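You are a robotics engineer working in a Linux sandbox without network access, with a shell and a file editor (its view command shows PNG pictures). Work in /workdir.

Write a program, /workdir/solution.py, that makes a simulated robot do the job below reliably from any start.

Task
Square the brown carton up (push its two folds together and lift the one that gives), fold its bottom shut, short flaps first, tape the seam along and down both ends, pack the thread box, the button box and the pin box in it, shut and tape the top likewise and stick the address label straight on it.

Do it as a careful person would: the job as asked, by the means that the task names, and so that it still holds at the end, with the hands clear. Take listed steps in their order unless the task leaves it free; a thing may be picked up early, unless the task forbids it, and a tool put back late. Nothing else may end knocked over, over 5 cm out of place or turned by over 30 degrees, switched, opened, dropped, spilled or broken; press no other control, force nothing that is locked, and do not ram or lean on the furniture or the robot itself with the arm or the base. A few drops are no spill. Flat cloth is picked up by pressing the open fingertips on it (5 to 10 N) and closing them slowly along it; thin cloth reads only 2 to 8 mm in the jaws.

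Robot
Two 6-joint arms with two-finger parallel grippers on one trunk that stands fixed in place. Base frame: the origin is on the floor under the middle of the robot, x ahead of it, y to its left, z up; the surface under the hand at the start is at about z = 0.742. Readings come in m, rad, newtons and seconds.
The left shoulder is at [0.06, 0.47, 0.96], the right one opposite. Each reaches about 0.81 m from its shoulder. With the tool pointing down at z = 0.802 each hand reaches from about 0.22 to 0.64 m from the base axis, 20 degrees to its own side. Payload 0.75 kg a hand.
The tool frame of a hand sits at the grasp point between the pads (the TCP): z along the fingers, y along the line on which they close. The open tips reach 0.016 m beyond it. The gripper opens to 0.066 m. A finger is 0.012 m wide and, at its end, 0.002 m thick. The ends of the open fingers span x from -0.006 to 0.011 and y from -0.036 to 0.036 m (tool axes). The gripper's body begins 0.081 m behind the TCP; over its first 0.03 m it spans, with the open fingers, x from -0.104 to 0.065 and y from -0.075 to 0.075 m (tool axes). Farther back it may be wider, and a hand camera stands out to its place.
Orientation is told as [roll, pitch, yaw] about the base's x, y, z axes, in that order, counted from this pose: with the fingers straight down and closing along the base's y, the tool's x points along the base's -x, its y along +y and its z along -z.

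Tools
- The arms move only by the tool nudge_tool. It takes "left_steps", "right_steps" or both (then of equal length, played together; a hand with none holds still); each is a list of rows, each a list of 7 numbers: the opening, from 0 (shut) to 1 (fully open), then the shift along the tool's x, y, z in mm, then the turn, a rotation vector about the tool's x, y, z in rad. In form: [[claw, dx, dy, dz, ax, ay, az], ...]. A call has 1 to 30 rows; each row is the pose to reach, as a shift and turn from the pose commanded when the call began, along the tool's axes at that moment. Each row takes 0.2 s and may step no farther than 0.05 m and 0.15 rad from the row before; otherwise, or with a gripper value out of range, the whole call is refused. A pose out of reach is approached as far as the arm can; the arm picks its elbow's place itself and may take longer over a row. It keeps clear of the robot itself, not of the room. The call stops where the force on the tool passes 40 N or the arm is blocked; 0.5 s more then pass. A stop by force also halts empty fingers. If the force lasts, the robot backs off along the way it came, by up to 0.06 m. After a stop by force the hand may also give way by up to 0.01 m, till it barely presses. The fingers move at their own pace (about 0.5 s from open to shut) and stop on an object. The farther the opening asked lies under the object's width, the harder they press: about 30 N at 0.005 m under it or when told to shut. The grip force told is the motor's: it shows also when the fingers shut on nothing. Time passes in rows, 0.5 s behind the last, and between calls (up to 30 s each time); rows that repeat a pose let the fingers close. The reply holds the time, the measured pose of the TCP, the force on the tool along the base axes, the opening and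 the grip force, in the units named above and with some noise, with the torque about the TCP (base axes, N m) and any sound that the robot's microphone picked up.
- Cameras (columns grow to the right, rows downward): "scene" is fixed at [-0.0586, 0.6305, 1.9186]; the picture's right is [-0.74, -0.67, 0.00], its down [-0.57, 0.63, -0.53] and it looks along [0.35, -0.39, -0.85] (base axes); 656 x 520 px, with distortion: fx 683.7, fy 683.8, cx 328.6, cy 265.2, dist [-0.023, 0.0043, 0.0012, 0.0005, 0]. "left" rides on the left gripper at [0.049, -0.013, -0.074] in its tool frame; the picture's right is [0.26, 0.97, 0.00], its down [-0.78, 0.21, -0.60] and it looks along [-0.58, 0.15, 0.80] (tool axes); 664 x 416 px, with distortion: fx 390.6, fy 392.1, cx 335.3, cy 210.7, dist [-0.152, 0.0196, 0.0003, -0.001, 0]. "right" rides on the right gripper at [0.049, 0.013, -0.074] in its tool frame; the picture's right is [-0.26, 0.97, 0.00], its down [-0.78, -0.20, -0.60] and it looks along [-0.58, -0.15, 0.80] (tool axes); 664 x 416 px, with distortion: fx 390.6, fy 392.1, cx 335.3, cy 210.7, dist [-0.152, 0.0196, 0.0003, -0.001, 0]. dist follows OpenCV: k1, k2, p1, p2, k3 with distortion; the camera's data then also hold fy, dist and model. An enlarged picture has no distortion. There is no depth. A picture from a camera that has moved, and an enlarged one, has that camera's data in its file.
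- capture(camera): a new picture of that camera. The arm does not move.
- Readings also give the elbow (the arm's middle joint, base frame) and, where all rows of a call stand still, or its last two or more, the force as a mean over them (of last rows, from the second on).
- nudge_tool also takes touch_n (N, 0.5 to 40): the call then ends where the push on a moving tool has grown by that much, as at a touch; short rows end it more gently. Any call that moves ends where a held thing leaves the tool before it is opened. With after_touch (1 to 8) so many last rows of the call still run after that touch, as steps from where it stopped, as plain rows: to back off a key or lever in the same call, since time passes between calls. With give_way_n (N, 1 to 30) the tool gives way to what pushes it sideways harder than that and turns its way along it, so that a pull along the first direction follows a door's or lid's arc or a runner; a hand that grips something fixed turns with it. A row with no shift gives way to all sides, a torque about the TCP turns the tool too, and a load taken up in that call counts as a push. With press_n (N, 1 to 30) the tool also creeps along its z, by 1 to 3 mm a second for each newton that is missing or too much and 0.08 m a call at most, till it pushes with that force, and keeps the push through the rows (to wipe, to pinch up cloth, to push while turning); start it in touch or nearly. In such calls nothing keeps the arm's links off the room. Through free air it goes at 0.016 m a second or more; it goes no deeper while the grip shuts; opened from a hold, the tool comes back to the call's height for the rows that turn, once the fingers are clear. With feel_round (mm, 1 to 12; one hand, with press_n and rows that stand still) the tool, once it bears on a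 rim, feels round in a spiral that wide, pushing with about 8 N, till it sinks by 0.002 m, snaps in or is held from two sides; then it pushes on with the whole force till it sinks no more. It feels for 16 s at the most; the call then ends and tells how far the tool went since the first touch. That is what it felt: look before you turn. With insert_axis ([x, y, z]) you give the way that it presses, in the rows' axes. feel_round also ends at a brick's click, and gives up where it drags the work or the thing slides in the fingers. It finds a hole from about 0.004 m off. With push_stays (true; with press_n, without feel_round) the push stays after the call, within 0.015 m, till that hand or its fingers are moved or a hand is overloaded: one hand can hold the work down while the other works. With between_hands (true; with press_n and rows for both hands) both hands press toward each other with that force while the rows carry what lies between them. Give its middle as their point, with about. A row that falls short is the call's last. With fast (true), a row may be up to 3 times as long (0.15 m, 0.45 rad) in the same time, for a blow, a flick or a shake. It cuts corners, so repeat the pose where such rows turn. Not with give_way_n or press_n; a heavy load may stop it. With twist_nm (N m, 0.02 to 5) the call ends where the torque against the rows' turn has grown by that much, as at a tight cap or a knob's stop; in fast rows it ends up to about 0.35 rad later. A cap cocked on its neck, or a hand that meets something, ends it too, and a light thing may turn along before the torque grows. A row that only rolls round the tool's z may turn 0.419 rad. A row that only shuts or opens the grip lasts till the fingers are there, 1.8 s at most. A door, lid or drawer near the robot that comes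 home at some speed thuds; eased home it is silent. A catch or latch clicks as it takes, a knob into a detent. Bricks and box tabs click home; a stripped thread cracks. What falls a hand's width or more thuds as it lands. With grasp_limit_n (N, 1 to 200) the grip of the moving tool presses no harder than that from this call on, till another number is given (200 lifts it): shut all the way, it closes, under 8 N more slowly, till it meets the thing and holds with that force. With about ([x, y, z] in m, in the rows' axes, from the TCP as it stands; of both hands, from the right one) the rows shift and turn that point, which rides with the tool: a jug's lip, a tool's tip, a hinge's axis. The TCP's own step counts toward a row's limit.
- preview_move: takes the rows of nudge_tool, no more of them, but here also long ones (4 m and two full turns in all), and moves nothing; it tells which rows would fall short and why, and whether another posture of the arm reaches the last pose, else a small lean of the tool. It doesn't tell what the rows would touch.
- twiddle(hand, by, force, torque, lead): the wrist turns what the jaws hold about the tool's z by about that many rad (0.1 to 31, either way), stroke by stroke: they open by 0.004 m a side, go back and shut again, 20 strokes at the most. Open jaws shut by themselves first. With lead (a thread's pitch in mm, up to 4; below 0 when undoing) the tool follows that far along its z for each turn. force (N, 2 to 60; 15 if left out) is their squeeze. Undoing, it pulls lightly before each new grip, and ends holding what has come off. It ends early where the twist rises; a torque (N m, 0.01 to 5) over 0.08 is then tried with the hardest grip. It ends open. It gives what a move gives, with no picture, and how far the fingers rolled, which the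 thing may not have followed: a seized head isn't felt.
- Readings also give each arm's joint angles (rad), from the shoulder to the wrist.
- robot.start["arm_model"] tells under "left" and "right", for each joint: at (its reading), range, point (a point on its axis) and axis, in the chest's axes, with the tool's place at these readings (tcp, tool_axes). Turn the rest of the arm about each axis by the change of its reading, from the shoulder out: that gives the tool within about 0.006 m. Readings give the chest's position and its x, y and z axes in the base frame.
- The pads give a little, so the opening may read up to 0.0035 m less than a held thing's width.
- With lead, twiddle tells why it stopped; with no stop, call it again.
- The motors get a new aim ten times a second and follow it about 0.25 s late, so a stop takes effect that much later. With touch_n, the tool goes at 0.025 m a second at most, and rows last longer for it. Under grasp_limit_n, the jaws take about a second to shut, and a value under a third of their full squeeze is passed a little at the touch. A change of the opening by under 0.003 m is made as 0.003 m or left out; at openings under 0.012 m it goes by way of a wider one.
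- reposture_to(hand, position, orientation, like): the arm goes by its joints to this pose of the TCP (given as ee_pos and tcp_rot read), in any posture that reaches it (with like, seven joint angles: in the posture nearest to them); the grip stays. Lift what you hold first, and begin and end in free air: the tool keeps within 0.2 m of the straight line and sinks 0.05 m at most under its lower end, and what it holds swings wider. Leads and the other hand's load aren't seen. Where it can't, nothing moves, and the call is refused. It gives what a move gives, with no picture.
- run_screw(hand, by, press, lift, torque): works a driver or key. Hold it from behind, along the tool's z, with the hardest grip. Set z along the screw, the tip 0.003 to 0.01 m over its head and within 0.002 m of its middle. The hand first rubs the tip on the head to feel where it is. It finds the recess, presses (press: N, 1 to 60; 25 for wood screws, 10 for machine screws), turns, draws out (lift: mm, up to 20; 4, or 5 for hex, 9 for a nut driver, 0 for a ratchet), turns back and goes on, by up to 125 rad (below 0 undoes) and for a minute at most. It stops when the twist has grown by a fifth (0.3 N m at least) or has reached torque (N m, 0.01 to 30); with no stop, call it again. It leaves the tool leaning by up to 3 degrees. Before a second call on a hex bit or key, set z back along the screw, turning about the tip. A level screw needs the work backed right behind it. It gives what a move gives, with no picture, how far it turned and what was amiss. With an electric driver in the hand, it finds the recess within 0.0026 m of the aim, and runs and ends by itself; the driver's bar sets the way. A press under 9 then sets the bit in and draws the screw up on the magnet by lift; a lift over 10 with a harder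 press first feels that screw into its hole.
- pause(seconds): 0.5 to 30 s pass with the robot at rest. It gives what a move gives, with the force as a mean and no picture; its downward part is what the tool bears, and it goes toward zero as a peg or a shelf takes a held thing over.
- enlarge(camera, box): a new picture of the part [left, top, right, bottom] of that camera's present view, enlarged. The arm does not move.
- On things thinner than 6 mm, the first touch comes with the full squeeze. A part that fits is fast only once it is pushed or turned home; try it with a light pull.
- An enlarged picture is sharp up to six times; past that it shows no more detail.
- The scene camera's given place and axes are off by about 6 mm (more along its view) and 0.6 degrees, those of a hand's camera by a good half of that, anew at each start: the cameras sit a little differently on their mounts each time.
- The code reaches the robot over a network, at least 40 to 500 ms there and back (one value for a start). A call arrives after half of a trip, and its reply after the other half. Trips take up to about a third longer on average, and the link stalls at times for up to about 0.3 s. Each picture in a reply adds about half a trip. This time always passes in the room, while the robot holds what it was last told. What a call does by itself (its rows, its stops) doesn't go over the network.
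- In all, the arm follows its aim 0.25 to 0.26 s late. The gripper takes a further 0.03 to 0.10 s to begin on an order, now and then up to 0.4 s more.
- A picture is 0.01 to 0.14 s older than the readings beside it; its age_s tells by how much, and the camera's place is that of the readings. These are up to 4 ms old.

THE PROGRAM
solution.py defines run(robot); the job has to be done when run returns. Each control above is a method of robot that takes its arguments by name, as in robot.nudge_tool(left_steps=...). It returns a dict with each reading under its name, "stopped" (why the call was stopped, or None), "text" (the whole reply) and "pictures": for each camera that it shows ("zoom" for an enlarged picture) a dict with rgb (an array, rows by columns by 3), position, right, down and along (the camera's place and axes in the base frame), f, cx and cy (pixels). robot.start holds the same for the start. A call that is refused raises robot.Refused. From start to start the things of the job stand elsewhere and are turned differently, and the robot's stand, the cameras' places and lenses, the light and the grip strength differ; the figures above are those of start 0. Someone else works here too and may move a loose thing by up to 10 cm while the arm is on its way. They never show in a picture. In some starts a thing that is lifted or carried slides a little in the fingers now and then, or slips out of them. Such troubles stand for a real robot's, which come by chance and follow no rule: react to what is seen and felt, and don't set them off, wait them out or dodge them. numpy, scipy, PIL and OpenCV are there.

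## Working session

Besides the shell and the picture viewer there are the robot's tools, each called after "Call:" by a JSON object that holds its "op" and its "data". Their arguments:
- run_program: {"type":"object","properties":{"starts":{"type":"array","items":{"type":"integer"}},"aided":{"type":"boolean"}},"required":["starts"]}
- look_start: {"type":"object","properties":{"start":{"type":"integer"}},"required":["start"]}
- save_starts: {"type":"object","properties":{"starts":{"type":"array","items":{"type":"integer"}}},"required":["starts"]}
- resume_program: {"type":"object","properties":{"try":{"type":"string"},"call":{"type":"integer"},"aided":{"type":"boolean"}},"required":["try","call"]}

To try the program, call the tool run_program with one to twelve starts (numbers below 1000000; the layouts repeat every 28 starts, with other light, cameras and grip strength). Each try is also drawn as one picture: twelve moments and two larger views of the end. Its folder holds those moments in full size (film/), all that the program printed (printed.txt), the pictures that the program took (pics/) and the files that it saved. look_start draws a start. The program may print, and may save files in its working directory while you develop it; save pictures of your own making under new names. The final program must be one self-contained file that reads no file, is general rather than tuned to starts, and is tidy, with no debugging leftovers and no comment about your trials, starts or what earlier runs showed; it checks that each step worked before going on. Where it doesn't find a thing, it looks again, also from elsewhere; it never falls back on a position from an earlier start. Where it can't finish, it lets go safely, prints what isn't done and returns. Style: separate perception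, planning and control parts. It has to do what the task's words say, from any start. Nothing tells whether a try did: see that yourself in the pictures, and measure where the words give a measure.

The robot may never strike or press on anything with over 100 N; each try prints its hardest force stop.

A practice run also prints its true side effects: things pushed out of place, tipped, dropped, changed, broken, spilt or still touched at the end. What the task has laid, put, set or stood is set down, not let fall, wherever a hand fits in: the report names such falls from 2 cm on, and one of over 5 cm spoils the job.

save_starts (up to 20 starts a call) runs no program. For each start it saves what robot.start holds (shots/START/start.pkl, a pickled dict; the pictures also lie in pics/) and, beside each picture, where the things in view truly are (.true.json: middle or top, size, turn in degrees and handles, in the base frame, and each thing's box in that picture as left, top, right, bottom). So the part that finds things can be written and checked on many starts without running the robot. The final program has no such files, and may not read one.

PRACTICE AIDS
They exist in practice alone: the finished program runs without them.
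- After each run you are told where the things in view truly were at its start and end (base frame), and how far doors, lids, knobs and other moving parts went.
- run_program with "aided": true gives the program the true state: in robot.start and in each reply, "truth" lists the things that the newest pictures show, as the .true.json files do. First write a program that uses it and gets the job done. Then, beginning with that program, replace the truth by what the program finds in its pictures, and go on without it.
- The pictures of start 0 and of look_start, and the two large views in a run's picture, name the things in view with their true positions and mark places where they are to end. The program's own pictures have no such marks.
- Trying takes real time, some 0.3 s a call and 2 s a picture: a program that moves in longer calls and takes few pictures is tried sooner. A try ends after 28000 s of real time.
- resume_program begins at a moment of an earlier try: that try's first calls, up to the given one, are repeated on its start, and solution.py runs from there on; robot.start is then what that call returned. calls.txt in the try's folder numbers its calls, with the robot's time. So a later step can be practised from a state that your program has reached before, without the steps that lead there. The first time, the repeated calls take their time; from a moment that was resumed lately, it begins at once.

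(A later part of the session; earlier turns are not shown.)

```bash
cd /workdir && ls src bak dev && cat src/55_paths*
```

```text
bak:
solution_099.py
solution_110.py
src_a
src_b
src_c
src_d
src_e
src_f
src_g
src_h
src_i
src_j

dev:
D
L
S
T
V
__pycache__
boxmap.py
build.py
cal1.py
cal15.pkl
cal2.py
calchk.py
calview.py
dragmap.py
dry.py
ed.py
exp_label.py
f.sh
fake.py
fake2.py
fitfr.py
fitk.py
flaptest.py
gs.py
harness.py
hp.py
jumps.py
last.sh
layouts.py
lib.py
mats.pkl
model.py
mont.py
moves.py
mv.py
mz.py
names.py
packopt.py
plan.py
pp.py
q.py
rect.py
refit.py
shots.py
sidehold.py
sol_drag.py
sol_drop.py
sol_full.py
steps.py
tab.py
tp.py
vis.py

src:
10_geometry.py
20_arm.py
30_vision.py
35_shapes.py
40_calibration.py
50_planning.py
55_paths.py
56_paths2.py
60_control.py
70_workplace.py
80_survey.py
82_square.py
84_close.py
86_pack.py
90_run.py
# ======================================================================================
# Planning: the paths of the hands for each step, and the places to work at
# ======================================================================================

def strain(paths, obstacles, cargo=None, room=0.02):
    """0 for paths that are easy and clear when played together, 1 or more if they are not safe."""
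    margins, balls = [], []
    for side, path in paths.items():
        q = joint_path(side, np.array([goal.p for goal in path]),
                       np.array([goal.R for goal in path]))
        if np.isnan(q).any():
            return 20.0
        balls.append(Chain(side, q).balls(max(goal.grip for goal in path), cargo))
        margins += [joint_room(q).min() / 0.15, (q[:, 2].min() - 0.4) / 0.25,
                    (np.abs(q[:, 4]).min() - 0.08) / 0.22, obstacles.gap(*balls[-1]).min() / room]
    if len(balls) == 2:
        margins.append((gap_between(*balls).min() + 0.004) / 0.015)
    return min(20.0, (np.maximum(1 - np.array(margins), 0) ** 2).sum())


def both(pairs):
    """Turns a list of goals for both hands into a path for each hand."""
    return {side: [pair[side] for pair in pairs] for side in SIDES}


def easiest(side, paths, obstacles, cargo=None, beside=None, room=0.02):
    """The least strained of the paths, which come in order of preference, and its strain.

    beside is the path that the other hand follows at the same time.
    """
    best, least, other = None, np.inf, {OTHER[side]: beside} if beside else {}
    for rank, path in enumerate(paths):
        if 0.02 * rank >= least:
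            break
        cost = strain({side: path, **other}, obstacles, cargo, room) + 0.02 * rank
        if cost < least:
            best, least = path, cost
    return best, least


def footprint(thing, height=0.01):
    """Small balls along the outline of a thing's solids on the table."""
    points = thing.edge_points(slice(None, None, 3))
    points = points[points[:, 2] < TABLE_Z + 0.08]
    return np.c_[points[:, :2], np.full(len(points), TABLE_Z + height)], np.zeros(len(points))


def glide(a, b, share):
    """The thing a on its way to the place of b, turning about its middle."""
    middle = a.R.T @ (a.edge_points(slice(None)).mean(0) - a.p)
    R = rot(share * rotvec(b.R @ a.R.T)) @ a.R
    return a.at(a.point(middle) + share * (b.point(middle) - a.point(middle)) - R @ middle, R)


# ---- sliding, squaring and standing up the carton ----

CLOSING_PLACE, PACKING_PLACE = vec(0.41, -0.04, -30), vec(0.41, 0.05, -105)
TIP_RISES = ((0.0015, 0.006), (0.0025, 0.007), (0.0005, 0.005))
PRISING = ((5, 0), (9, 0.003), (12, 0.007), (12, 0.02), (12, 0.035))
WAIST_TORQUE = 9.3
OPENING = ((25, 0, 12, 24), (32, 0, 10, 28), (40, 0, 8, 32), (55, 0, 6, 38), (70, 0, 5, 40))
OVERFOLDING = ((85, 12, 4, 40), (100, 25, 4, 40), (115, 40, 4, 40), (128, 53, 4, 40),
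               (138, 63, 4, 40))
STANDING_ENTRY = ((0.105, 25), (0.067, 20), (0.037, 10), (0, 0))
AWAY = (85, 0, 0, 44, 0.03)
LAYING_BACK = ((125, 50, 3, 40), (112, 30, 2, 42), (102, 15, 1, 46), (96, 4, 0, 48), (90, 0, 0, 46))


def at_folds(carton, corner, lift, squeeze, tilt, out=0.0):
    """Both hands' shut tips at the folds, as the carton opens and rolls up by the angle lift."""
    u = carton.u
    pivot = carton.p + LENGTH / 2 * u + 0.012 * carton.R[:, 2]
    arms = {LEFT: LENGTH * blend(-u, Z, lift) - (0.003 + out) * u - CARD * Z,
            RIGHT: WIDTH * blend(u, Z, corner - lift) + (0.003 + out) * u - 0.002 * Z}
    push = squeeze * unit(arms[RIGHT] - arms[LEFT])
    turns = {LEFT: aimed(heading(u), max(tilt, 40), -90), RIGHT: aimed(heading(-u), tilt, 90)}
    return {side: tips_at(pivot + arms[side], turns[side], 0.0, sign * push)
            for side, sign in zip(SIDES, (1, -1))}


def beside_fold(side, carton, mat):
    """Where a hand's tips stand on the mat or the table, well off its edge; the height there."""
    for out in (0.007, 0.019):
        goal = at_folds(carton, 2, 0, 0, 24, out)[side]
        tips = goal.p + TIP * goal.R[:, 2]
        beyond = (np.abs((tips - mat.p) @ mat.R)[:2] - MAT_HALF).max()
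        if abs(beyond) > 0.006:
            break
    ground = MAT_Z if beyond < 0 else TABLE_Z
    return goal.by((ground - tips[2]) * Z), ground


def standing_up_paths(carton, target):
    """Ways to take the lying carton by its upper wall and stand it up.

    The hand levels out as it slides over the flap, so that it keeps clear of the robot's stand.
    """
    w = carton.R[:, 2]
    roof = carton.p + WIDTH * blend(carton.u, carton.v, carton.corner_angle) + CARD / 2 * Z
    R = target.R @ carton.R.T
    for spot, swing, roll, hover in itertools.product((-0.04, -0.06, -0.02, 0.01), (0, 6), (1, -1),
                                                      (0.05, 0.025)):
        inward = blend(-w, carton.u, swing)
        point = roof + spot * carton.u + 0.033 * w
        entry = [tips_at(point - back * inward, axes_from(blend(inward, -Z, pitch), roll * Z),
                         0.5, ZERO) for back, pitch in STANDING_ENTRY]
        lifted = entry[-1].by(0.07 * Z, grip=0.0)
        end = Goal(target.centre + R @ (entry[-1].p - carton.centre), R @ lifted.R, 0.0, ZERO)
        yield entry + [lifted, between(lifted, end.by(hover * Z), 0.5).by((0.005 + hover) * Z),
                       end.by(hover * Z), end.by(0.003 * Z)]


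def plan_standing_up(carton, wish, obstacles, mat):
    """Where to stand the carton up, at or short of the wished-for place; the path; its strain."""
    plans = []
    for short, angle in ((0, 0), (0.025, 0), (0.05, 0), (0.05, -25), (0.09, -25), (0.13, -40)):
        target = standing_carton(wish.centre + short * bearing(115), heading(wish.u) + angle)
        path, cost = easiest(LEFT, standing_up_paths(carton, target), obstacles)
        plans.append((target, path, cost + 6 * short + standing_cost(target, obstacles, mat)))
        if cost < 0.5:
            break
    return min(plans, key=lambda plan: plan[2])


def hardest_squeeze(carton):
    """The force between the folds beyond which an arm counts as blocked."""
    return WAIST_TORQUE / max(abs((carton.p - SHOULDER[side]) @ carton.R[:, 2]) for side in SIDES)


def squaring_paths(carton):
    stages = [(2, 0, 0, 24, 0.012), OPENING[1], OPENING[4], OVERFOLDING[-1], LAYING_BACK[-2], AWAY]
    return both([at_folds(carton, *stage) for stage in stages])


def flat_place_cost(carton, fixed, mat):
    cost = strain(squaring_paths(carton), fixed)
    cost += ramp(fixed.gap(*footprint(carton)), 0.025, 0) ** 2
    if cost < 3:
        standing = standing_carton(CLOSING_PLACE[:2], CLOSING_PLACE[2])
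        cost += easiest(LEFT, standing_up_paths(carton.with_joints(0, 88), standing), fixed)[1]
    folds = np.abs(carton.p + np.outer((-0.11, 0.25), carton.u) - mat.p)[:, :2]
    beyond = np.maximum(folds - vec(0.1, 0.19), 0).sum(0)
    return cost + beyond @ vec(8, 1) + 0.15 * max(23 - hardest_squeeze(carton), 0)


def plan_flat_place(carton, fixed, mat):
    """A place for the flat carton, not far from where it lies, at which it can be squared up."""
    trials = [lying_carton(x, y, yaw) for x in np.arange(0.36, 0.57, 0.02)
              for y in np.arange(0.04, 0.27, 0.02) for yaw in range(-110, -59, 10)]

    def effort(trial):
        return (0.5 * norm(trial.p - carton.p) + 0.1 * norm(rotvec(trial.R @ carton.R.T))
                + 0.3 * np.abs(trial.u[0]))

    best, least = None, np.inf
    for trial in sorted(trials, key=effort):
        if effort(trial) >= least:
            break
        cost = effort(trial) + flat_place_cost(trial, fixed, mat)
        if cost < least and min(fixed.gap(*footprint(glide(carton, trial, share)))
                                for share in (0.25, 0.5, 0.75)) > 0.004:
            best, least = trial, cost
    if best is None:
        raise Trouble("there is no room to square the carton up")
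    return best


def plan_slide(carton, target, obstacles, press):
    """Paths on which both hands slide the flat carton all or part of the way; where it gets to."""
    spots = [vec(s, 0.008, w) for s in np.linspace(-0.07, 0.21, 8)
             for w in (0, -0.04, 0.04, -0.085, 0.085)]
    pairs = sorted(itertools.permutations(range(len(spots)), 2),
                   key=lambda pair: -min(norm(spots[pair[0]] - spots[pair[1]]), 0.25)
                   + abs(spots[pair[0]][2]) + abs(spots[pair[1]][2]))
    for part in (1, 0.6, 0.4, 0.25):
        stages = [glide(carton, target, part * share) for share in np.linspace(0, 1, 5)]
        paths = {}
        for side, (index, spot) in itertools.product(SIDES, enumerate(spots)):
            points = [stage.point(spot) for stage in stages]
            path = [tips_at(point, aimed(heading(point - SHOULDER[side]), 22), 0.0, -press * Z)
                    for point in points]
            if strain({side: path}, obstacles) < 0.3:
                paths[side, index] = path
        for left, right in pairs:
            if ((LEFT, left) in paths and (RIGHT, right) in paths
                    and norm(spots[left] - spots[right]) > 0.17):
                pair = {LEFT: paths[LEFT, left], RIGHT: paths[RIGHT, right]}
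                if strain(pair, obstacles) < 0.6:
                    return pair, stages[-1]
    raise Trouble("the hands cannot get at the flat carton")


def room_needed(carton, target):
    """Balls that cover where the flat carton slides and where the left hand works on it."""
    path = squaring_paths(target)[LEFT]
    q = joint_path(LEFT, np.array([goal.p for goal in path]), np.array([goal.R for goal in path]))
    centres, radii = Chain(LEFT, q).balls(0.0)
    swept = [footprint(glide(carton, target, share)) for share in np.linspace(0, 1, 9)]
    return (np.vstack([*centres] + [balls[0] for balls in swept]),
            np.concatenate([radii] * len(q) + [balls[1] for balls in swept]))


# ---- the boxes ----

def box_balls(name):
    length, width, height = BOX_SIZES[name]
    return np.array([(x, 0, 0, np.hypot(width, height) / 2)
                     for x in np.linspace(-1, 1, 3) * (length - width) / 2])


def box_grasps(box, size, along, tilts):
    """Paths down to a box from either end, to take it so far along from its middle."""
    for tilt, sign in itertools.product(tilts, (1, -1)):
        ahead = sign * box.R[:, 0]
        point = box.p + along * ahead + (size[2] / 2 - 0.016) * Z
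        square = aimed(heading(ahead), tilt)
        R = within_reach(LEFT, point + 0.06 * Z, square, reach=0.595)
        if norm(rotvec(R @ square.T)) < np.radians(12):
            goal = tips_at(point, R, 1.0, ZERO)
            yield [goal.by(0.06 * Z), goal]


def box_drags(top, shift):
    """Paths on which the left hand's shut tips press on the top of a box and slide it."""
    for swing, roll in itertools.product((0, 60, -60, 120, -120), (0, -90)):
        R = aimed(heading(top - SHOULDER[LEFT]) + swing, 20, roll)
        goal = tips_at(top, within_reach(LEFT, top, R, reach=0.59), 0.0, ZERO)
        yield [goal.by(0.05 * Z), goal.by(0.01 * Z), goal.by(push=-6 * Z),
               goal.by(shift, push=-6 * Z), goal.by(shift), goal.by(shift + 0.05 * Z)]


def parking_spots(mat):
    return itertools.product(np.arange(mat.p[0] - 0.09, 0.62, 0.025),
                             np.arange(0.28, mat.p[1] + 0.54, 0.025))


def plan_box_drag(box, height, grasp_cost, obstacles, mat):
    """A path that slides a box to the nearest place where it is easy to take, if there is one."""
    trials = [box.at(vec(x, y, box.p[2])) for x, y in parking_spots(mat)]
    for trial in sorted(trials, key=lambda trial: norm(trial.p - box.p))[:80]:
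        gap = min(obstacles.gap(*footprint(glide(box, trial, share))) for share in (0.3, 0.6, 1))
        if gap > 0.005 and grasp_cost(trial) < 0.2:
            path, cost = easiest(LEFT, box_drags(box.p + height / 2 * Z, trial.p - box.p),
                                 obstacles.plus([TABLE]), room=0.008)
            if cost < 1:
                return path
    return None


def plan_parking(hand, keep_clear, obstacles, mat):
    """A goal at which the hand sets the box that it holds down out of the way."""
    box = hand.held.carried(HOME, hand.pose)
    up = max((*box.R.T[1:], *-box.R.T[1:]), key=lambda axis: axis[2])
    box = box.at(R=rot(np.arccos(min(up[2], 1)) * unit(np.cross(up, Z))) @ box.R)
    height = TABLE_Z + box_extent(hand.holding, box)[2] / 2
    trials = [box.at(vec(x, y, height), turn(Z, angle) @ box.R)
              for x, y in parking_spots(mat) for angle in range(-60, 61, 30)]
    trials.sort(key=lambda trial: norm(trial.p - box.p) + 0.1 * np.abs(trial.R[1, 0]))
    for room in (0.04, 0.02):
        for trial in trials:
            if min(Obstacles(trial.blocks()).gap(*keep_clear) + 0.015,
                   obstacles.gap(*footprint(trial))) > room:
                R = trial.R @ hand.held.R.T
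                goal = Goal(trial.p - R @ hand.held.p, R, 1.0, ZERO)
                if strain({LEFT: [goal.by(0.05 * Z), goal]}, obstacles) < 0.2:
                    return goal._replace(grip=None)
    raise Trouble("there is no room to set a box aside")
```

```bash
cd /workdir && cat src/82_square*
```

```text
def reach_for_box(place, name, path):
    """Takes the left hand to the start of a path; gives that, unless the box has moved."""
    place.travel(LEFT, path[0])
    return last_look(place, name, [place.view(LEFT), place.close_view(path[1].p, 0.12)], path)


def drag_box(place, name, path):
    path = reach_for_box(place, name, path)
    if path:
        place.arms.move({LEFT: path[1:]}, step=0.008)
        box = place.things[name]
        place.things[name] = box.at(box.p + path[-1].p - path[0].p)


def come_above_box(place, name, size, along, tilts):
    """Gives the path down to a box; None if that has moved or had to be dragged within reach."""
    box, obstacles = place.things[name], place.beside(name)

    def grasp(box):
        return easiest(LEFT, box_grasps(box, size, along, tilts), obstacles)

    path, cost = grasp(box)
    print("box cost", name, round(cost, 2))
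    drag = cost > 1 and plan_box_drag(box, size[2], lambda trial: grasp(trial)[1], obstacles,
                                      place.things["mat"])
    if drag:
        drag_box(place, name, drag)
        return None
    if path is None:
        raise Trouble(f"the {name} is out of reach")
    return reach_for_box(place, name, path)


def take_box(place, name, along, tilts):
    """Grips a box with the left hand and lifts it off the table."""
    arms, hand = place.arms, place.arms[LEFT]
    for _ in range(8):
        size = box_extent(name, place.things[name])
        path = come_above_box(place, name, size, along, tilts)
        if not path:
            continue
        above, goal = path
        arms.move({LEFT: goal.by(0.03 * Z)})
        arms.settle(LEFT)
        arms.move({LEFT: goal}, step=0.01)
        arms.grip(LEFT, 0.0, hold=6, grasp_limit_n=12)
        gripped = hand.pose
        with suppress(Stopped):
            arms.move({LEFT: goal.by(0.018 * Z, grip=0.0)}, step=0.008)
        arms.grip(LEFT, 0.0, hold=2)
        if abs(hand.opening - size[1]) < 0.005:
            hand.hold(name, place.things.pop(name).carried(gripped, hand.pose), box_balls(name))
            return
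        if hand.opening > 0.012:
            arms.move({LEFT: [goal.by(grip=0.0), goal, goal]}, step=0.008)
        arms.move({LEFT: above}, step=0.015)
        place.tumbled.add(name)
    raise Trouble(f"the {name} could not be picked up")


def set_box_down(place, keep_clear):
    """Sets the box in the left hand down on the table, away from the given balls."""
    arms, hand = place.arms, place.arms[LEFT]
    name = hand.holding
    goal = plan_parking(hand, keep_clear, place.beside(name), place.things["mat"])
    place.travel(LEFT, goal.by(0.018 * Z), room=0.004)
    arms.move({LEFT: goal.by(0.001 * Z)}, step=0.008)
    arms.grip(LEFT, 1.0)
    place.put_down(LEFT)
    arms.shift(LEFT, 0.07 * Z)
    locate(place, name, [place.view(LEFT), place.close_view(goal.p, 0.12)])


def carton_views(place, radius=0.25):
    middle = place.things[CARTON].edge_points(slice(None)).mean(0)
    return [place.close_view(middle, radius)] + [place.view(side) for side in SIDES]


def slide_flat(place, target):
    """Presses on the flat carton with both hands and slides it toward the target."""
    arms, carton = place.arms, place.things[CARTON]
    paths, end = plan_slide(carton, target, place.fixed(boxes=True), 6)
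    for side in SIDES:
        place.rest(side, around(carton.p, 0.2))
    for side, path in paths.items():
        place.travel(side, path[0].by(0.05 * Z, push=ZERO))
    if has_moved(place, CARTON, carton_views(place), 0.01):
        return
    arms.move({side: [path[0].by(0.012 * Z, push=ZERO), path[0]] for side, path in paths.items()},
              step=0.012)
    arms.move(paths, step=0.012, hold=2)
    arms.move({side: [path[-1].by(up * Z, push=ZERO) for up in (0, 0.08)]
               for side, path in paths.items()})
    for side in SIDES:
        place.rest(side, around(carton.p, 0.2))
    place.things[CARTON] = end
    locate(place, CARTON, carton_views(place))


def lay_out(place):
    """Makes room, and slides the flat carton to where both hands can get at its folds."""
    mat = place.things["mat"]
    for _ in range(14):
        carton = place.things[CARTON]
        target = plan_flat_place(carton, place.fixed(), mat)
        costs = [flat_place_cost(spot, place.fixed(), mat) for spot in (carton, target)]
        print("lay out", carton.p.round(3), heading(carton.u), target.p.round(3), heading(target.u), costs)
        if costs[0] < costs[1] + 0.25:
            target = carton
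        needed = room_needed(carton, target)
        in_the_way = [name for name in BOX_SIZES if name in place.things
                      and Obstacles(place.things[name].blocks()).gap(*needed) < 0.008]
        if place.arms[LEFT].holding:
            set_box_down(place, needed)
        elif in_the_way:
            name = max(in_the_way, key=lambda name: place.things[name].p[1])
            take_box(place, name, 0.0, (0, 10, 20))
            set_box_down(place, needed)
        elif target is carton:
            return
        else:
            slide_flat(place, target)
    raise Trouble("the flat carton could not be slid to a place with room to square it up")


def track(place, views, loose=(), guesses=()):
    """Follows the opened carton in the views; tells whether they leave no doubt of it."""
    carton, fit = track_carton([place.things[CARTON], *guesses], views, place.others(CARTON), loose)
    print("track", carton.centre.round(3), round(heading(carton.u)), carton.joints[:5].round(), round(float(fit), 2))
    if fit > 0.35:
        place.things[CARTON] = carton
    return fit > 0.35


def spot_carton(place, guesses=()):
    """Finds the opened carton anywhere in the scene camera's view, before the hands move."""
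    carton, fit = search_carton([place.things[CARTON], *guesses], place.view("scene"),
                                place.others(CARTON))
    print("spot", carton.centre.round(3), round(heading(carton.u)), carton.R[2, 2].round(1), round(float(fit), 2))
    if fit > 0.3:
        place.things[CARTON] = carton


def inspect(place, loose=(), guesses=()):
    """Looks at the opened carton with the scene camera and each free hand; gives the views."""
    for ahead, aside in ((0.35, 0.5), (0.8, 0.15), (0.0, 0.9)):
        centre = place.things[CARTON].centre
        views = [place.look(side, centre, 0.15, vec(ahead, sign * aside, -1), 0.34)
                 for side, sign in zip(SIDES, (-1, 1)) if not place.arms[side].holding]
        views.insert(0, place.close_view(centre, 0.26))
        if track(place, views, loose, guesses):
            return views
        spot_carton(place, guesses)
    raise Trouble("the carton does not look as it should")


def carton_has_moved(place, tolerance=0.004):
    """A last look, with the hands in their places, at whether the carton is where it was."""
    before = place.things[CARTON]
    if not track(place, carton_views(place, 0.26)):
        inspect(place)
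        return True
    return apart(before, place.things[CARTON]) > tolerance


def feel_for_folds(place, rises):
    """Sets the shut tips against the folds of the flat carton, so high above the mat."""
    arms, carton = place.arms, place.things[CARTON]
    spots = {side: beside_fold(side, carton, place.things["mat"]) for side in SIDES}
    arms.move({side: goal.by(0.011 * Z) for side, (goal, _) in spots.items()})
    arms.settle(*SIDES)
    folds, heights = at_folds(carton, 2, 0, 0, 24, -0.002), {}
    for side, (goal, ground) in spots.items():
        touch = arms.feel(side, -Z)
        if touch is None or abs(touch[2] - goal.p[2]) > 0.006:
            raise Trouble("a hand did not come down on the table beside its fold")
        heights[side] = touch[2] + MAT_Z - ground + rises[side]
        arms.move({side: Goal(vec(*goal.p[:2], heights[side] + 0.002))})
    arms.move({side: Goal(vec(*folds[side].p[:2], heights[side])) for side in SIDES}, step=0.003)
    for side in SIDES:
        arms.level(side, heights[side])


def prise_open(place, rises):
    """Pushes the folds of the flat carton together and lifts the one that gives.

    The push grows until the folds come nearer; gives how much stiffer than usual they are.
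    """
    arms, carton = place.arms, place.things[CARTON]
    feel_for_folds(place, rises)
    left, right, u = arms[LEFT].aim, arms[RIGHT].aim, carton.u
    stages = [{LEFT: left.by(push=squeeze * u), RIGHT: right.by(lift * Z, push=-squeeze * u)}
              for squeeze, lift in PRISING]
    arms.move(both(stages[:1]), hold=1)
    span = norm(arms[RIGHT].tips - arms[LEFT].tips)
    if abs(span - LENGTH - WIDTH) < 0.012:
        arms.move(both(stages[1:]), step=0.002)
        for squeeze in np.arange(PRISING[-1][0], min(hardest_squeeze(carton), 24), 2):
            goals = at_folds(carton, OPENING[0][0], 0, squeeze, OPENING[0][3])
            goals[LEFT] = left.by(push=goals[LEFT].push)
            arms.move(goals, step=0.003, hold=2)
            closer = span - norm(arms[RIGHT].tips - arms[LEFT].tips)
            print("prise", squeeze, round(span, 4), round(closer, 4))
            if closer > 0.025:
                break
            if closer > 0.0058:
                return (squeeze / PRISING[-1][0]) ** 0.7
    arms.move(both([stages[0], {LEFT: left, RIGHT: right}]), step=0.006)
    raise Trouble("the fold did not give")


def square_up(place, rises):
    """Opens the carton past square, so that it springs back to square."""
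    arms, carton = place.arms, place.things[CARTON]
    flat = carton.corner_angle < 12
    stages = [stage for stage in OPENING[1:] + OVERFOLDING if stage[0] > carton.corner_angle]
    tilt = 24 if flat else stages[0][3]
    ready = at_folds(carton, carton.corner_angle, 0, 0, tilt, 0.007 if flat else 0.02)
    place.take_places({side: goal.by(0.05 * Z) for side, goal in ready.items()})
    if has_moved(place, CARTON, carton_views(place)) if flat else carton_has_moved(place):
        return
    if flat:
        place.stiffness = prise_open(place, rises)
    else:
        arms.move(both([ready, at_folds(carton, carton.corner_angle, 0, 3, tilt)]), step=0.008)
    arms.move(both([at_folds(carton, corner, lift, place.stiffness * squeeze, tilt)
                    for corner, lift, squeeze, tilt in stages]), step=0.008)
    arms.wait(10)
    arms.move(both([at_folds(carton, *stage) for stage in LAYING_BACK]), step=0.008)
    away = at_folds(carton, *AWAY)
    arms.move({side: [goal.by(0.01 * Z), goal.by(0.06 * Z)] for side, goal in away.items()},
              step=0.015)
    place.things[CARTON] = carton.with_joints(0, 88)
    inspect(place, loose=(0,))


def closing_place(place, top):
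    return plan_closing_place(place.fixed(boxes=True), place.fixed(without=GUN),
                              place.things["mat"], top)


def stand_up(place):
    """Takes the lying carton by its upper wall and stands it on its top flaps."""
    arms, hand, carton = place.arms, place.arms[LEFT], place.things[CARTON]
    target, path, _ = plan_standing_up(carton, closing_place(place, False),
                                       place.fixed(boxes=True), place.things["mat"])
    entry, carrying = path[:len(STANDING_ENTRY)], path[len(STANDING_ENTRY):]
    place.rest(RIGHT, around(target.top, 0.15))
    place.travel(LEFT, entry[0])
    if carton_has_moved(place, 0.006):
        return
    arms.settle(LEFT)
    arms.move({LEFT: entry[1:]}, step=0.015)
    arms.grip(LEFT, 0.0, grasp_limit_n=200)
    standing, place.carton_before = target.with_joints(0, carton.corner_angle), [carton]
    place.things[CARTON] = standing.at(standing.p + target.centre - standing.centre)
    arms.move({LEFT: carrying[:-1]}, step=0.02, restarts=1)
    if hand.pose[0][2] - hand.aim.p[2] < 0.008:
        arms.settle(LEFT)
    arms.lower(LEFT, carrying[-1])
    arms.grip(LEFT, 0.4)
    p, R = carrying[-1][:2]
    arms.move({LEFT: [Goal(point, within_reach(LEFT, point, turn(target.v, -lean) @ R, ZERO))
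                      for point, lean in ((p + max(0.04, hand.aim.p[2] - p[2]) * Z, 14),
                                          (p + 0.11 * Z, 28))]})
    spot_carton(place, [carton])
    inspect(place, loose=(0,), guesses=[carton])
    place.carton_before = []
```

```bash
cd /workdir && cat src/56_paths2* | head -230
```

```text
# ---- turning the standing carton ----

def turning_paths(carton, target):
    """Ways in which the left hand can pinch an upright flap and draw the carton along by it."""
    short = carton.joints[UPPER + NEAR_END] < 15
    out = -X if short else Y
    hinge = ((LENGTH if short else WIDTH) + CARD) / 2 * out - short * SHORT_FLAP_DROP * Z
    for lean, roll in itertools.product((0, 12, 24, 36), (-90, 90)):
        path = []
        for share in np.linspace(0, 1, 9):
            axes = glide(carton, target, min(1.3 * share, 1)).R
            top = carton.top + share ** 2 * (target.top - carton.top)
            point = top + axes @ (hinge + 0.029 * blend(Z, out, share ** 2 * lean))
            R = aimed(heading(-axes @ out), share ** 2 * lean, roll)
            path.append(Goal(point, within_reach(LEFT, point, R, ZERO), 0.7, ZERO))
        above = path[0].p + 0.075 * Z
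        yield [path[0]._replace(p=above, R=within_reach(LEFT, above, path[0].R, ZERO))] + path


# ---- folding flaps: the flap's angle, the fingertip's radius, tilt, opening and force ----

SHORT_FOLD = ((-12, 0.088, 22, 0.7, 0), (-16, 0.055, 22, 0.7, 0), (0, 0.053, 22, 0.7, 0),
              (20, 0.053, 22, 0.7, 4), (45, 0.052, 22, 0.7, 5), (70, 0.05, 22, 0.5, 4),
              (90, 0.046, 22, 0.2, 4), (115, 0.042, 20, 0, 5), (135, 0.04, 15, 0, 5),
              (160, 0.036, 12, 0, 6))
SHORT_RETURN = ((135, 0.04, 15, 0, 3), (110, 0.04, 20, 0, 0), (80, 0.04, 22, 0, 0),
                (45, 0.06, 22, 0, 0), (20, 0.11, 22, 0, 0))
LONG_FOLD = ((-10, 0.095, 30, 0.7, 0), (-16, 0.052, 30, 0.7, 0), (0, 0.05, 30, 0.7, 0),
             (25, 0.05, 30, 0.7, 4), (45, 0.05, 35, 0.5, 5), (70, 0.048, 38, 0.3, 5),
             (92, 0.045, 38, 0.1, 6))
LONG_RETURN = ((70, 0.048, 38, 0.1, 2), (40, 0.05, 35, 0.1, 0), (10, 0.08, 35, 0.1, 0))
BRACING = ((-12, 0.088, 22, 0.7, 0), (20, -0.016, 22, 0.7, 0),
           *((0, -0.014, 22, 0.7, force) for force in (1, 3, 3, 2, 1)),
           (20, -0.016, 22, 0.7, 0), (-12, 0.088, 22, 0.7, 0))


def on_flap(side, hinge, inward, lean, angle, radius, tilt, grip, force):
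    """The fingers astride a flap, with the pad of the outer one on it."""
    R = turn(inward, lean) @ aimed(heading(inward), tilt, -90 if side == LEFT else 90)
    pad = vec(0.003, -JAW / 2 * grip * np.sign(R[:, 1] @ inward), TIP)
    normal = blend(inward, -Z, angle)
    point = hinge + radius * blend(Z, inward, angle) - 0.002 * normal
    R = within_reach(side, point, R, pad)
    return Goal(point - R @ pad, R, grip, force * normal)


def from_rest(stages, rest):
    """The stages of a fold for a flap that already stands at the angle rest."""
    rest -= np.clip(rest, -6, 3)
    return [(angle + rest if angle < 0 else max(angle, rest), *more) for angle, *more in stages]


def folding_stages(carton, short):
    """Each hand's stages of folding a pair of flaps, and how many of them come before the return.

    The two pushes balance as long as the flaps stand alike. If one is far ahead, its hand braces
    the wall instead, while the other flap catches up.
    """
    fold, back = (SHORT_FOLD, SHORT_RETURN) if short else (LONG_FOLD, LONG_RETURN)
    rests = dict(zip((RIGHT, LEFT), carton.joints[list(SHORT_FLAPS if short else LONG_FLAPS)]))
    behind, ahead = sorted(SIDES, key=rests.get)
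    if rests[behind] < min(rests[ahead] - 15, 38):
        count = len(BRACING) - 2
        return {ahead: BRACING, behind: from_rest(fold[:count] + back[-2:], rests[behind])}, count
    return {side: from_rest(fold + back, rests[side]) for side in SIDES}, len(fold)


def flap_paths(side, carton, short, stages):
    """Paths on which a hand can go through the stages at its flap."""
    sign = 1 if side == LEFT else -1
    if short:
        inward, across = sign * carton.u, blend(carton.u, carton.v, carton.corner_angle)
        middle = carton.top - (LENGTH + CARD) / 2 * inward - SHORT_FLAP_DROP * Z
        hinges = [middle + aside * across for aside in (0.02, 0.035, 0.005)]
        leans = (0, -11, 11) if side == LEFT else (-11, 0, -22)
    else:
        inward = -sign * carton.v
        hinges = [carton.top - (WIDTH + CARD) / 2 * inward]
        leans = (-22, -11, -33, 0) if side == LEFT else (0, 11, -11)
    for flatter, hinge, lean in itertools.product((0, 13), hinges, leans):
        yield [on_flap(side, hinge, inward, lean, angle, radius, tilt + flatter * (angle < 100),
                       grip, force) for angle, radius, tilt, grip, force in stages]


def folding_paths(carton, short, obstacles):
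    """Paths on which both hands fold a pair of flaps, where their return begins, their strain."""
    paths, (stages, count) = {}, folding_stages(carton, short)
    if short:
        blocks = carton.blocks()
        obstacles = obstacles.plus([blocks[3 + flap]._replace(half=blocks[3 + flap].half - 0.014)
                                    for flap in LONG_FLAPS])
    for side in (RIGHT, LEFT):
        paths[side] = easiest(side, flap_paths(side, carton, short, stages[side]), obstacles,
                              beside=paths.get(RIGHT))[0]
    return paths, count, strain(paths, obstacles)


# ---- taping: the roller's place along and above the seam, the handle's rise, the force ----

GUN_GRASP, GUN_GRASP_TILT, GUN_HANG = vec(-0.089, -0.025, -0.007), 24, 48
GUN_GRASP_RISE, SWINGING_GRIPS = 0.005, (22, 17, 13)
GUN_BALLS = np.array([(*ROLLER, 0.03), (0.095, -0.033, 0, 0.03), (0.054, -0.038, 0, 0.035),
                      (0, 0, 0, 0.062), (-0.076, -0.023, 0, 0.03), (-0.166, -0.025, 0, 0.022)])
HANGING_GUN = KINDS[GUN].model.at(ZERO).carried((GUN_GRASP, aimed(0, GUN_HANG, 180)), HOME)
TAPE_NEAR = ((0.143, 0.03, 72, 0, 0), (0.135, -0.04, 78, 0, 0), (0.124, -0.04, 78, 0, 0))
TAPE_UP = ((0.116, -0.04, 78, 0, 0), (0.109, -0.04, 78, -7, 0), (0.109, -0.002, 78, -7, 0))
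TAPE_OVER = ((0.111, 0.008, 78, -4, 0), (0.111, 0.028, 77, -1, 0))
TAPE_IN = ((0.088, 0.026, 77, -1, 0),)
TAPE_ON = ((0.085, 0.014, 77, -1, -12), (0.035, 0.014, 77, -1, -12))
TAPE_ALONG = ((-0.03, 0.014, 65, -1, -12), (-0.104, 0.014, 45, -1, -10))
TAPE_OFF = ((-0.112, 0.011, 42, 0, -9), (-0.118, 0.003, 35, 0, -3), (-0.119, -0.005, 28, 0, 0))
TAPE_PRESS = ((-0.114, -0.012, 26, 0, -1),)
END_PRESSES = (2, 3.5, 5, 6.5, 8, 9.5, 11, 12.5)
ROLLER_AT_END = 0.116
TAPE_TAIL = 0.04
TAPE_AWAY = ((-0.13, -0.02, 50, 0, 0), (-0.13, 0.04, 58, 0, 0), (-0.1, 0.065, 62, 0, 0))


def cargo_of(held, balls):
    return np.c_[held.p + balls[:, :3] @ held.R.T, balls[:, 3]]


def gun_grasps(gun):
    for tilt in (GUN_GRASP_TILT, GUN_GRASP_TILT + 5):
        R = gun.R @ aimed(0, tilt, 180)
        goal = Goal(gun.point(GUN_GRASP) + GUN_GRASP_RISE * Z, R, 0.6, ZERO)
        yield [goal.by(0.07 * Z), goal]


def span_of(side, goal):
    """How far the wrist is from the shoulder."""
    return norm(goal.p - HAND_LENGTH * goal.R[:, 2] - SHOULDER[side])


def gun_lift(grasp, gun, obstacles):
    """Draws the gun nearer if the arm is stretched, and lifts it while it swings in the fingers."""
    inward = unit((SHOULDER[RIGHT] - grasp.p) * vec(1, 1, 0))
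    pull = next((pull for pull in np.arange(span_of(RIGHT, grasp) - 0.5, 0.02, -0.01)
                 if obstacles.gap(*footprint(gun.at(gun.p + pull * inward))) > 0.015), 0.0)
    return [grasp.by(by * inward + up * Z, grip=0.0)
            for by, up in ((0, 0), (pull, 0), (pull, 0.1), (pull + 0.02, 0.15))]


def swung(gun, angle):
    return gun.at(R=turn(Z, angle) @ gun.R)


def gun_swings(gun, angle):
    """Paths on which the fingers, loosely astride the handle, swing the gun about its roll."""
    for along in (-0.165, -0.13):
        path = []
        for share in np.linspace(0, 1, 7):
            stage = swung(gun, share * angle)
            point = stage.point(vec(along, -0.025, -0.008))
            R = within_reach(RIGHT, point + 0.05 * Z, stage.R @ aimed(0, 0, 180), reach=0.588)
            path.append(tips_at(point, R, 0.58, ZERO))
        yield ([path[0].by(up * Z, grip=0.75) for up in (0.055, 0)] + path
               + [path[-1].by(up * Z, grip=0.75) for up in (0, 0.055)])


def gun_pushes(gun):
    """Paths on which the shut fingers push the gun over, from its edge on to its plate."""
    for tilt in (0, 15, 30, 45):
        R = aimed(heading(gun.p - SHOULDER[RIGHT]), tilt)
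        yield [tips_at(gun.p + aside * gun.R[:, 2] + up * Z, R, 0.0, ZERO)
               for aside, up in ((0.065, 0.12), (0.065, 0.03), (-0.045, 0.03), (-0.045, 0.12))]


def swing_cost(gun, angle, obstacles):
    """0 if the gun sweeps clear of other things, 2 or more if it runs into one."""
    gap = min(obstacles.gap(*footprint(swung(gun, share * angle))) for share in (0.4, 0.7, 1))
    return 2 * ramp(gap, 0.012, 0) if angle else 0.0


def plan_gun_swing(gun, obstacles, neighbours):
    """By how much to swing the gun for its handle to be within easy reach."""
    def cost(angle):
        grasp = next(gun_grasps(swung(gun, angle)))
        return (0.002 * abs(angle) + 0.4 * (angle != 0) + swing_cost(gun, angle, neighbours)
                + 20 * max(span_of(RIGHT, grasp[1]) - 0.55, 0) + strain({RIGHT: grasp}, obstacles))

    return min(range(-90, 91, 10), key=cost)


def plan_swing_back(gun, angle, obstacles, neighbours):
    """As much of a swing as is clear and within reach."""
    return next((part for part in np.linspace(angle, 0, 6)
                 if swing_cost(gun, part, neighbours) < 1
                 and easiest(RIGHT, gun_swings(gun, part), obstacles)[1] < 3), 0.0)


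def taping_path(carton, held, stages):
    """Goals for the hand that holds the gun, which lies as held in its frame."""
    path = []
    for along, above, rise, inward, down in stages:
        ahead = -blend(-carton.u, Z, rise)
        R = np.column_stack([ahead, np.cross(ahead, carton.v), -carton.v]) @ held.R.T
        roller = carton.top + along * carton.u + above * Z
        path.append(Goal(roller - R @ held.point(ROLLER), R, 0.0, inward * carton.u + down * Z))
    return path


EASING_OFF = ((0.003, 2, 14), (0.005, 2, 11), (0.006, 2, 8), (0.006, 1, 4), (0.006, 0, 0))


def seam_holds(carton):
    """Paths on which the left hand's open fingers come down on both long flaps."""
    for tilt in (45, 52, 38):
        point = carton.top - 0.04 * carton.u + 0.003 * Z
        goal = tips_at(point, aimed(heading(carton.u), tilt), 1.0, ZERO)
        yield [goal.by(0.06 * Z), goal]


def side_holds(carton):
    """Paths on which the left hand's shut tips come down on the carton beside the tape."""
    for along, swing in itertools.product((0, -0.025, -0.05), (0, 15)):
        point = carton.top + carton.R @ vec(along, 0.055, 0.003)
        goal = tips_at(point, aimed(heading(-carton.v) + swing, 40, -90), 0.0, ZERO)
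        yield [goal.by(0.05 * Z), goal]


# ---- turning the carton over between two edges ----

DIAGONAL = np.degrees(np.arctan2(WIDTH, LENGTH))
EDGE_GRIPS = {LEFT: (58, 45, -15), RIGHT: (45, 45, 0)}


def at_edge(side, middle, axis_heading, angle, squeeze=0.0, out=0.0):
    """Open jaws round an upright edge of the carton, turned by angle about its diagonal."""
    axis = bearing(axis_heading)
```

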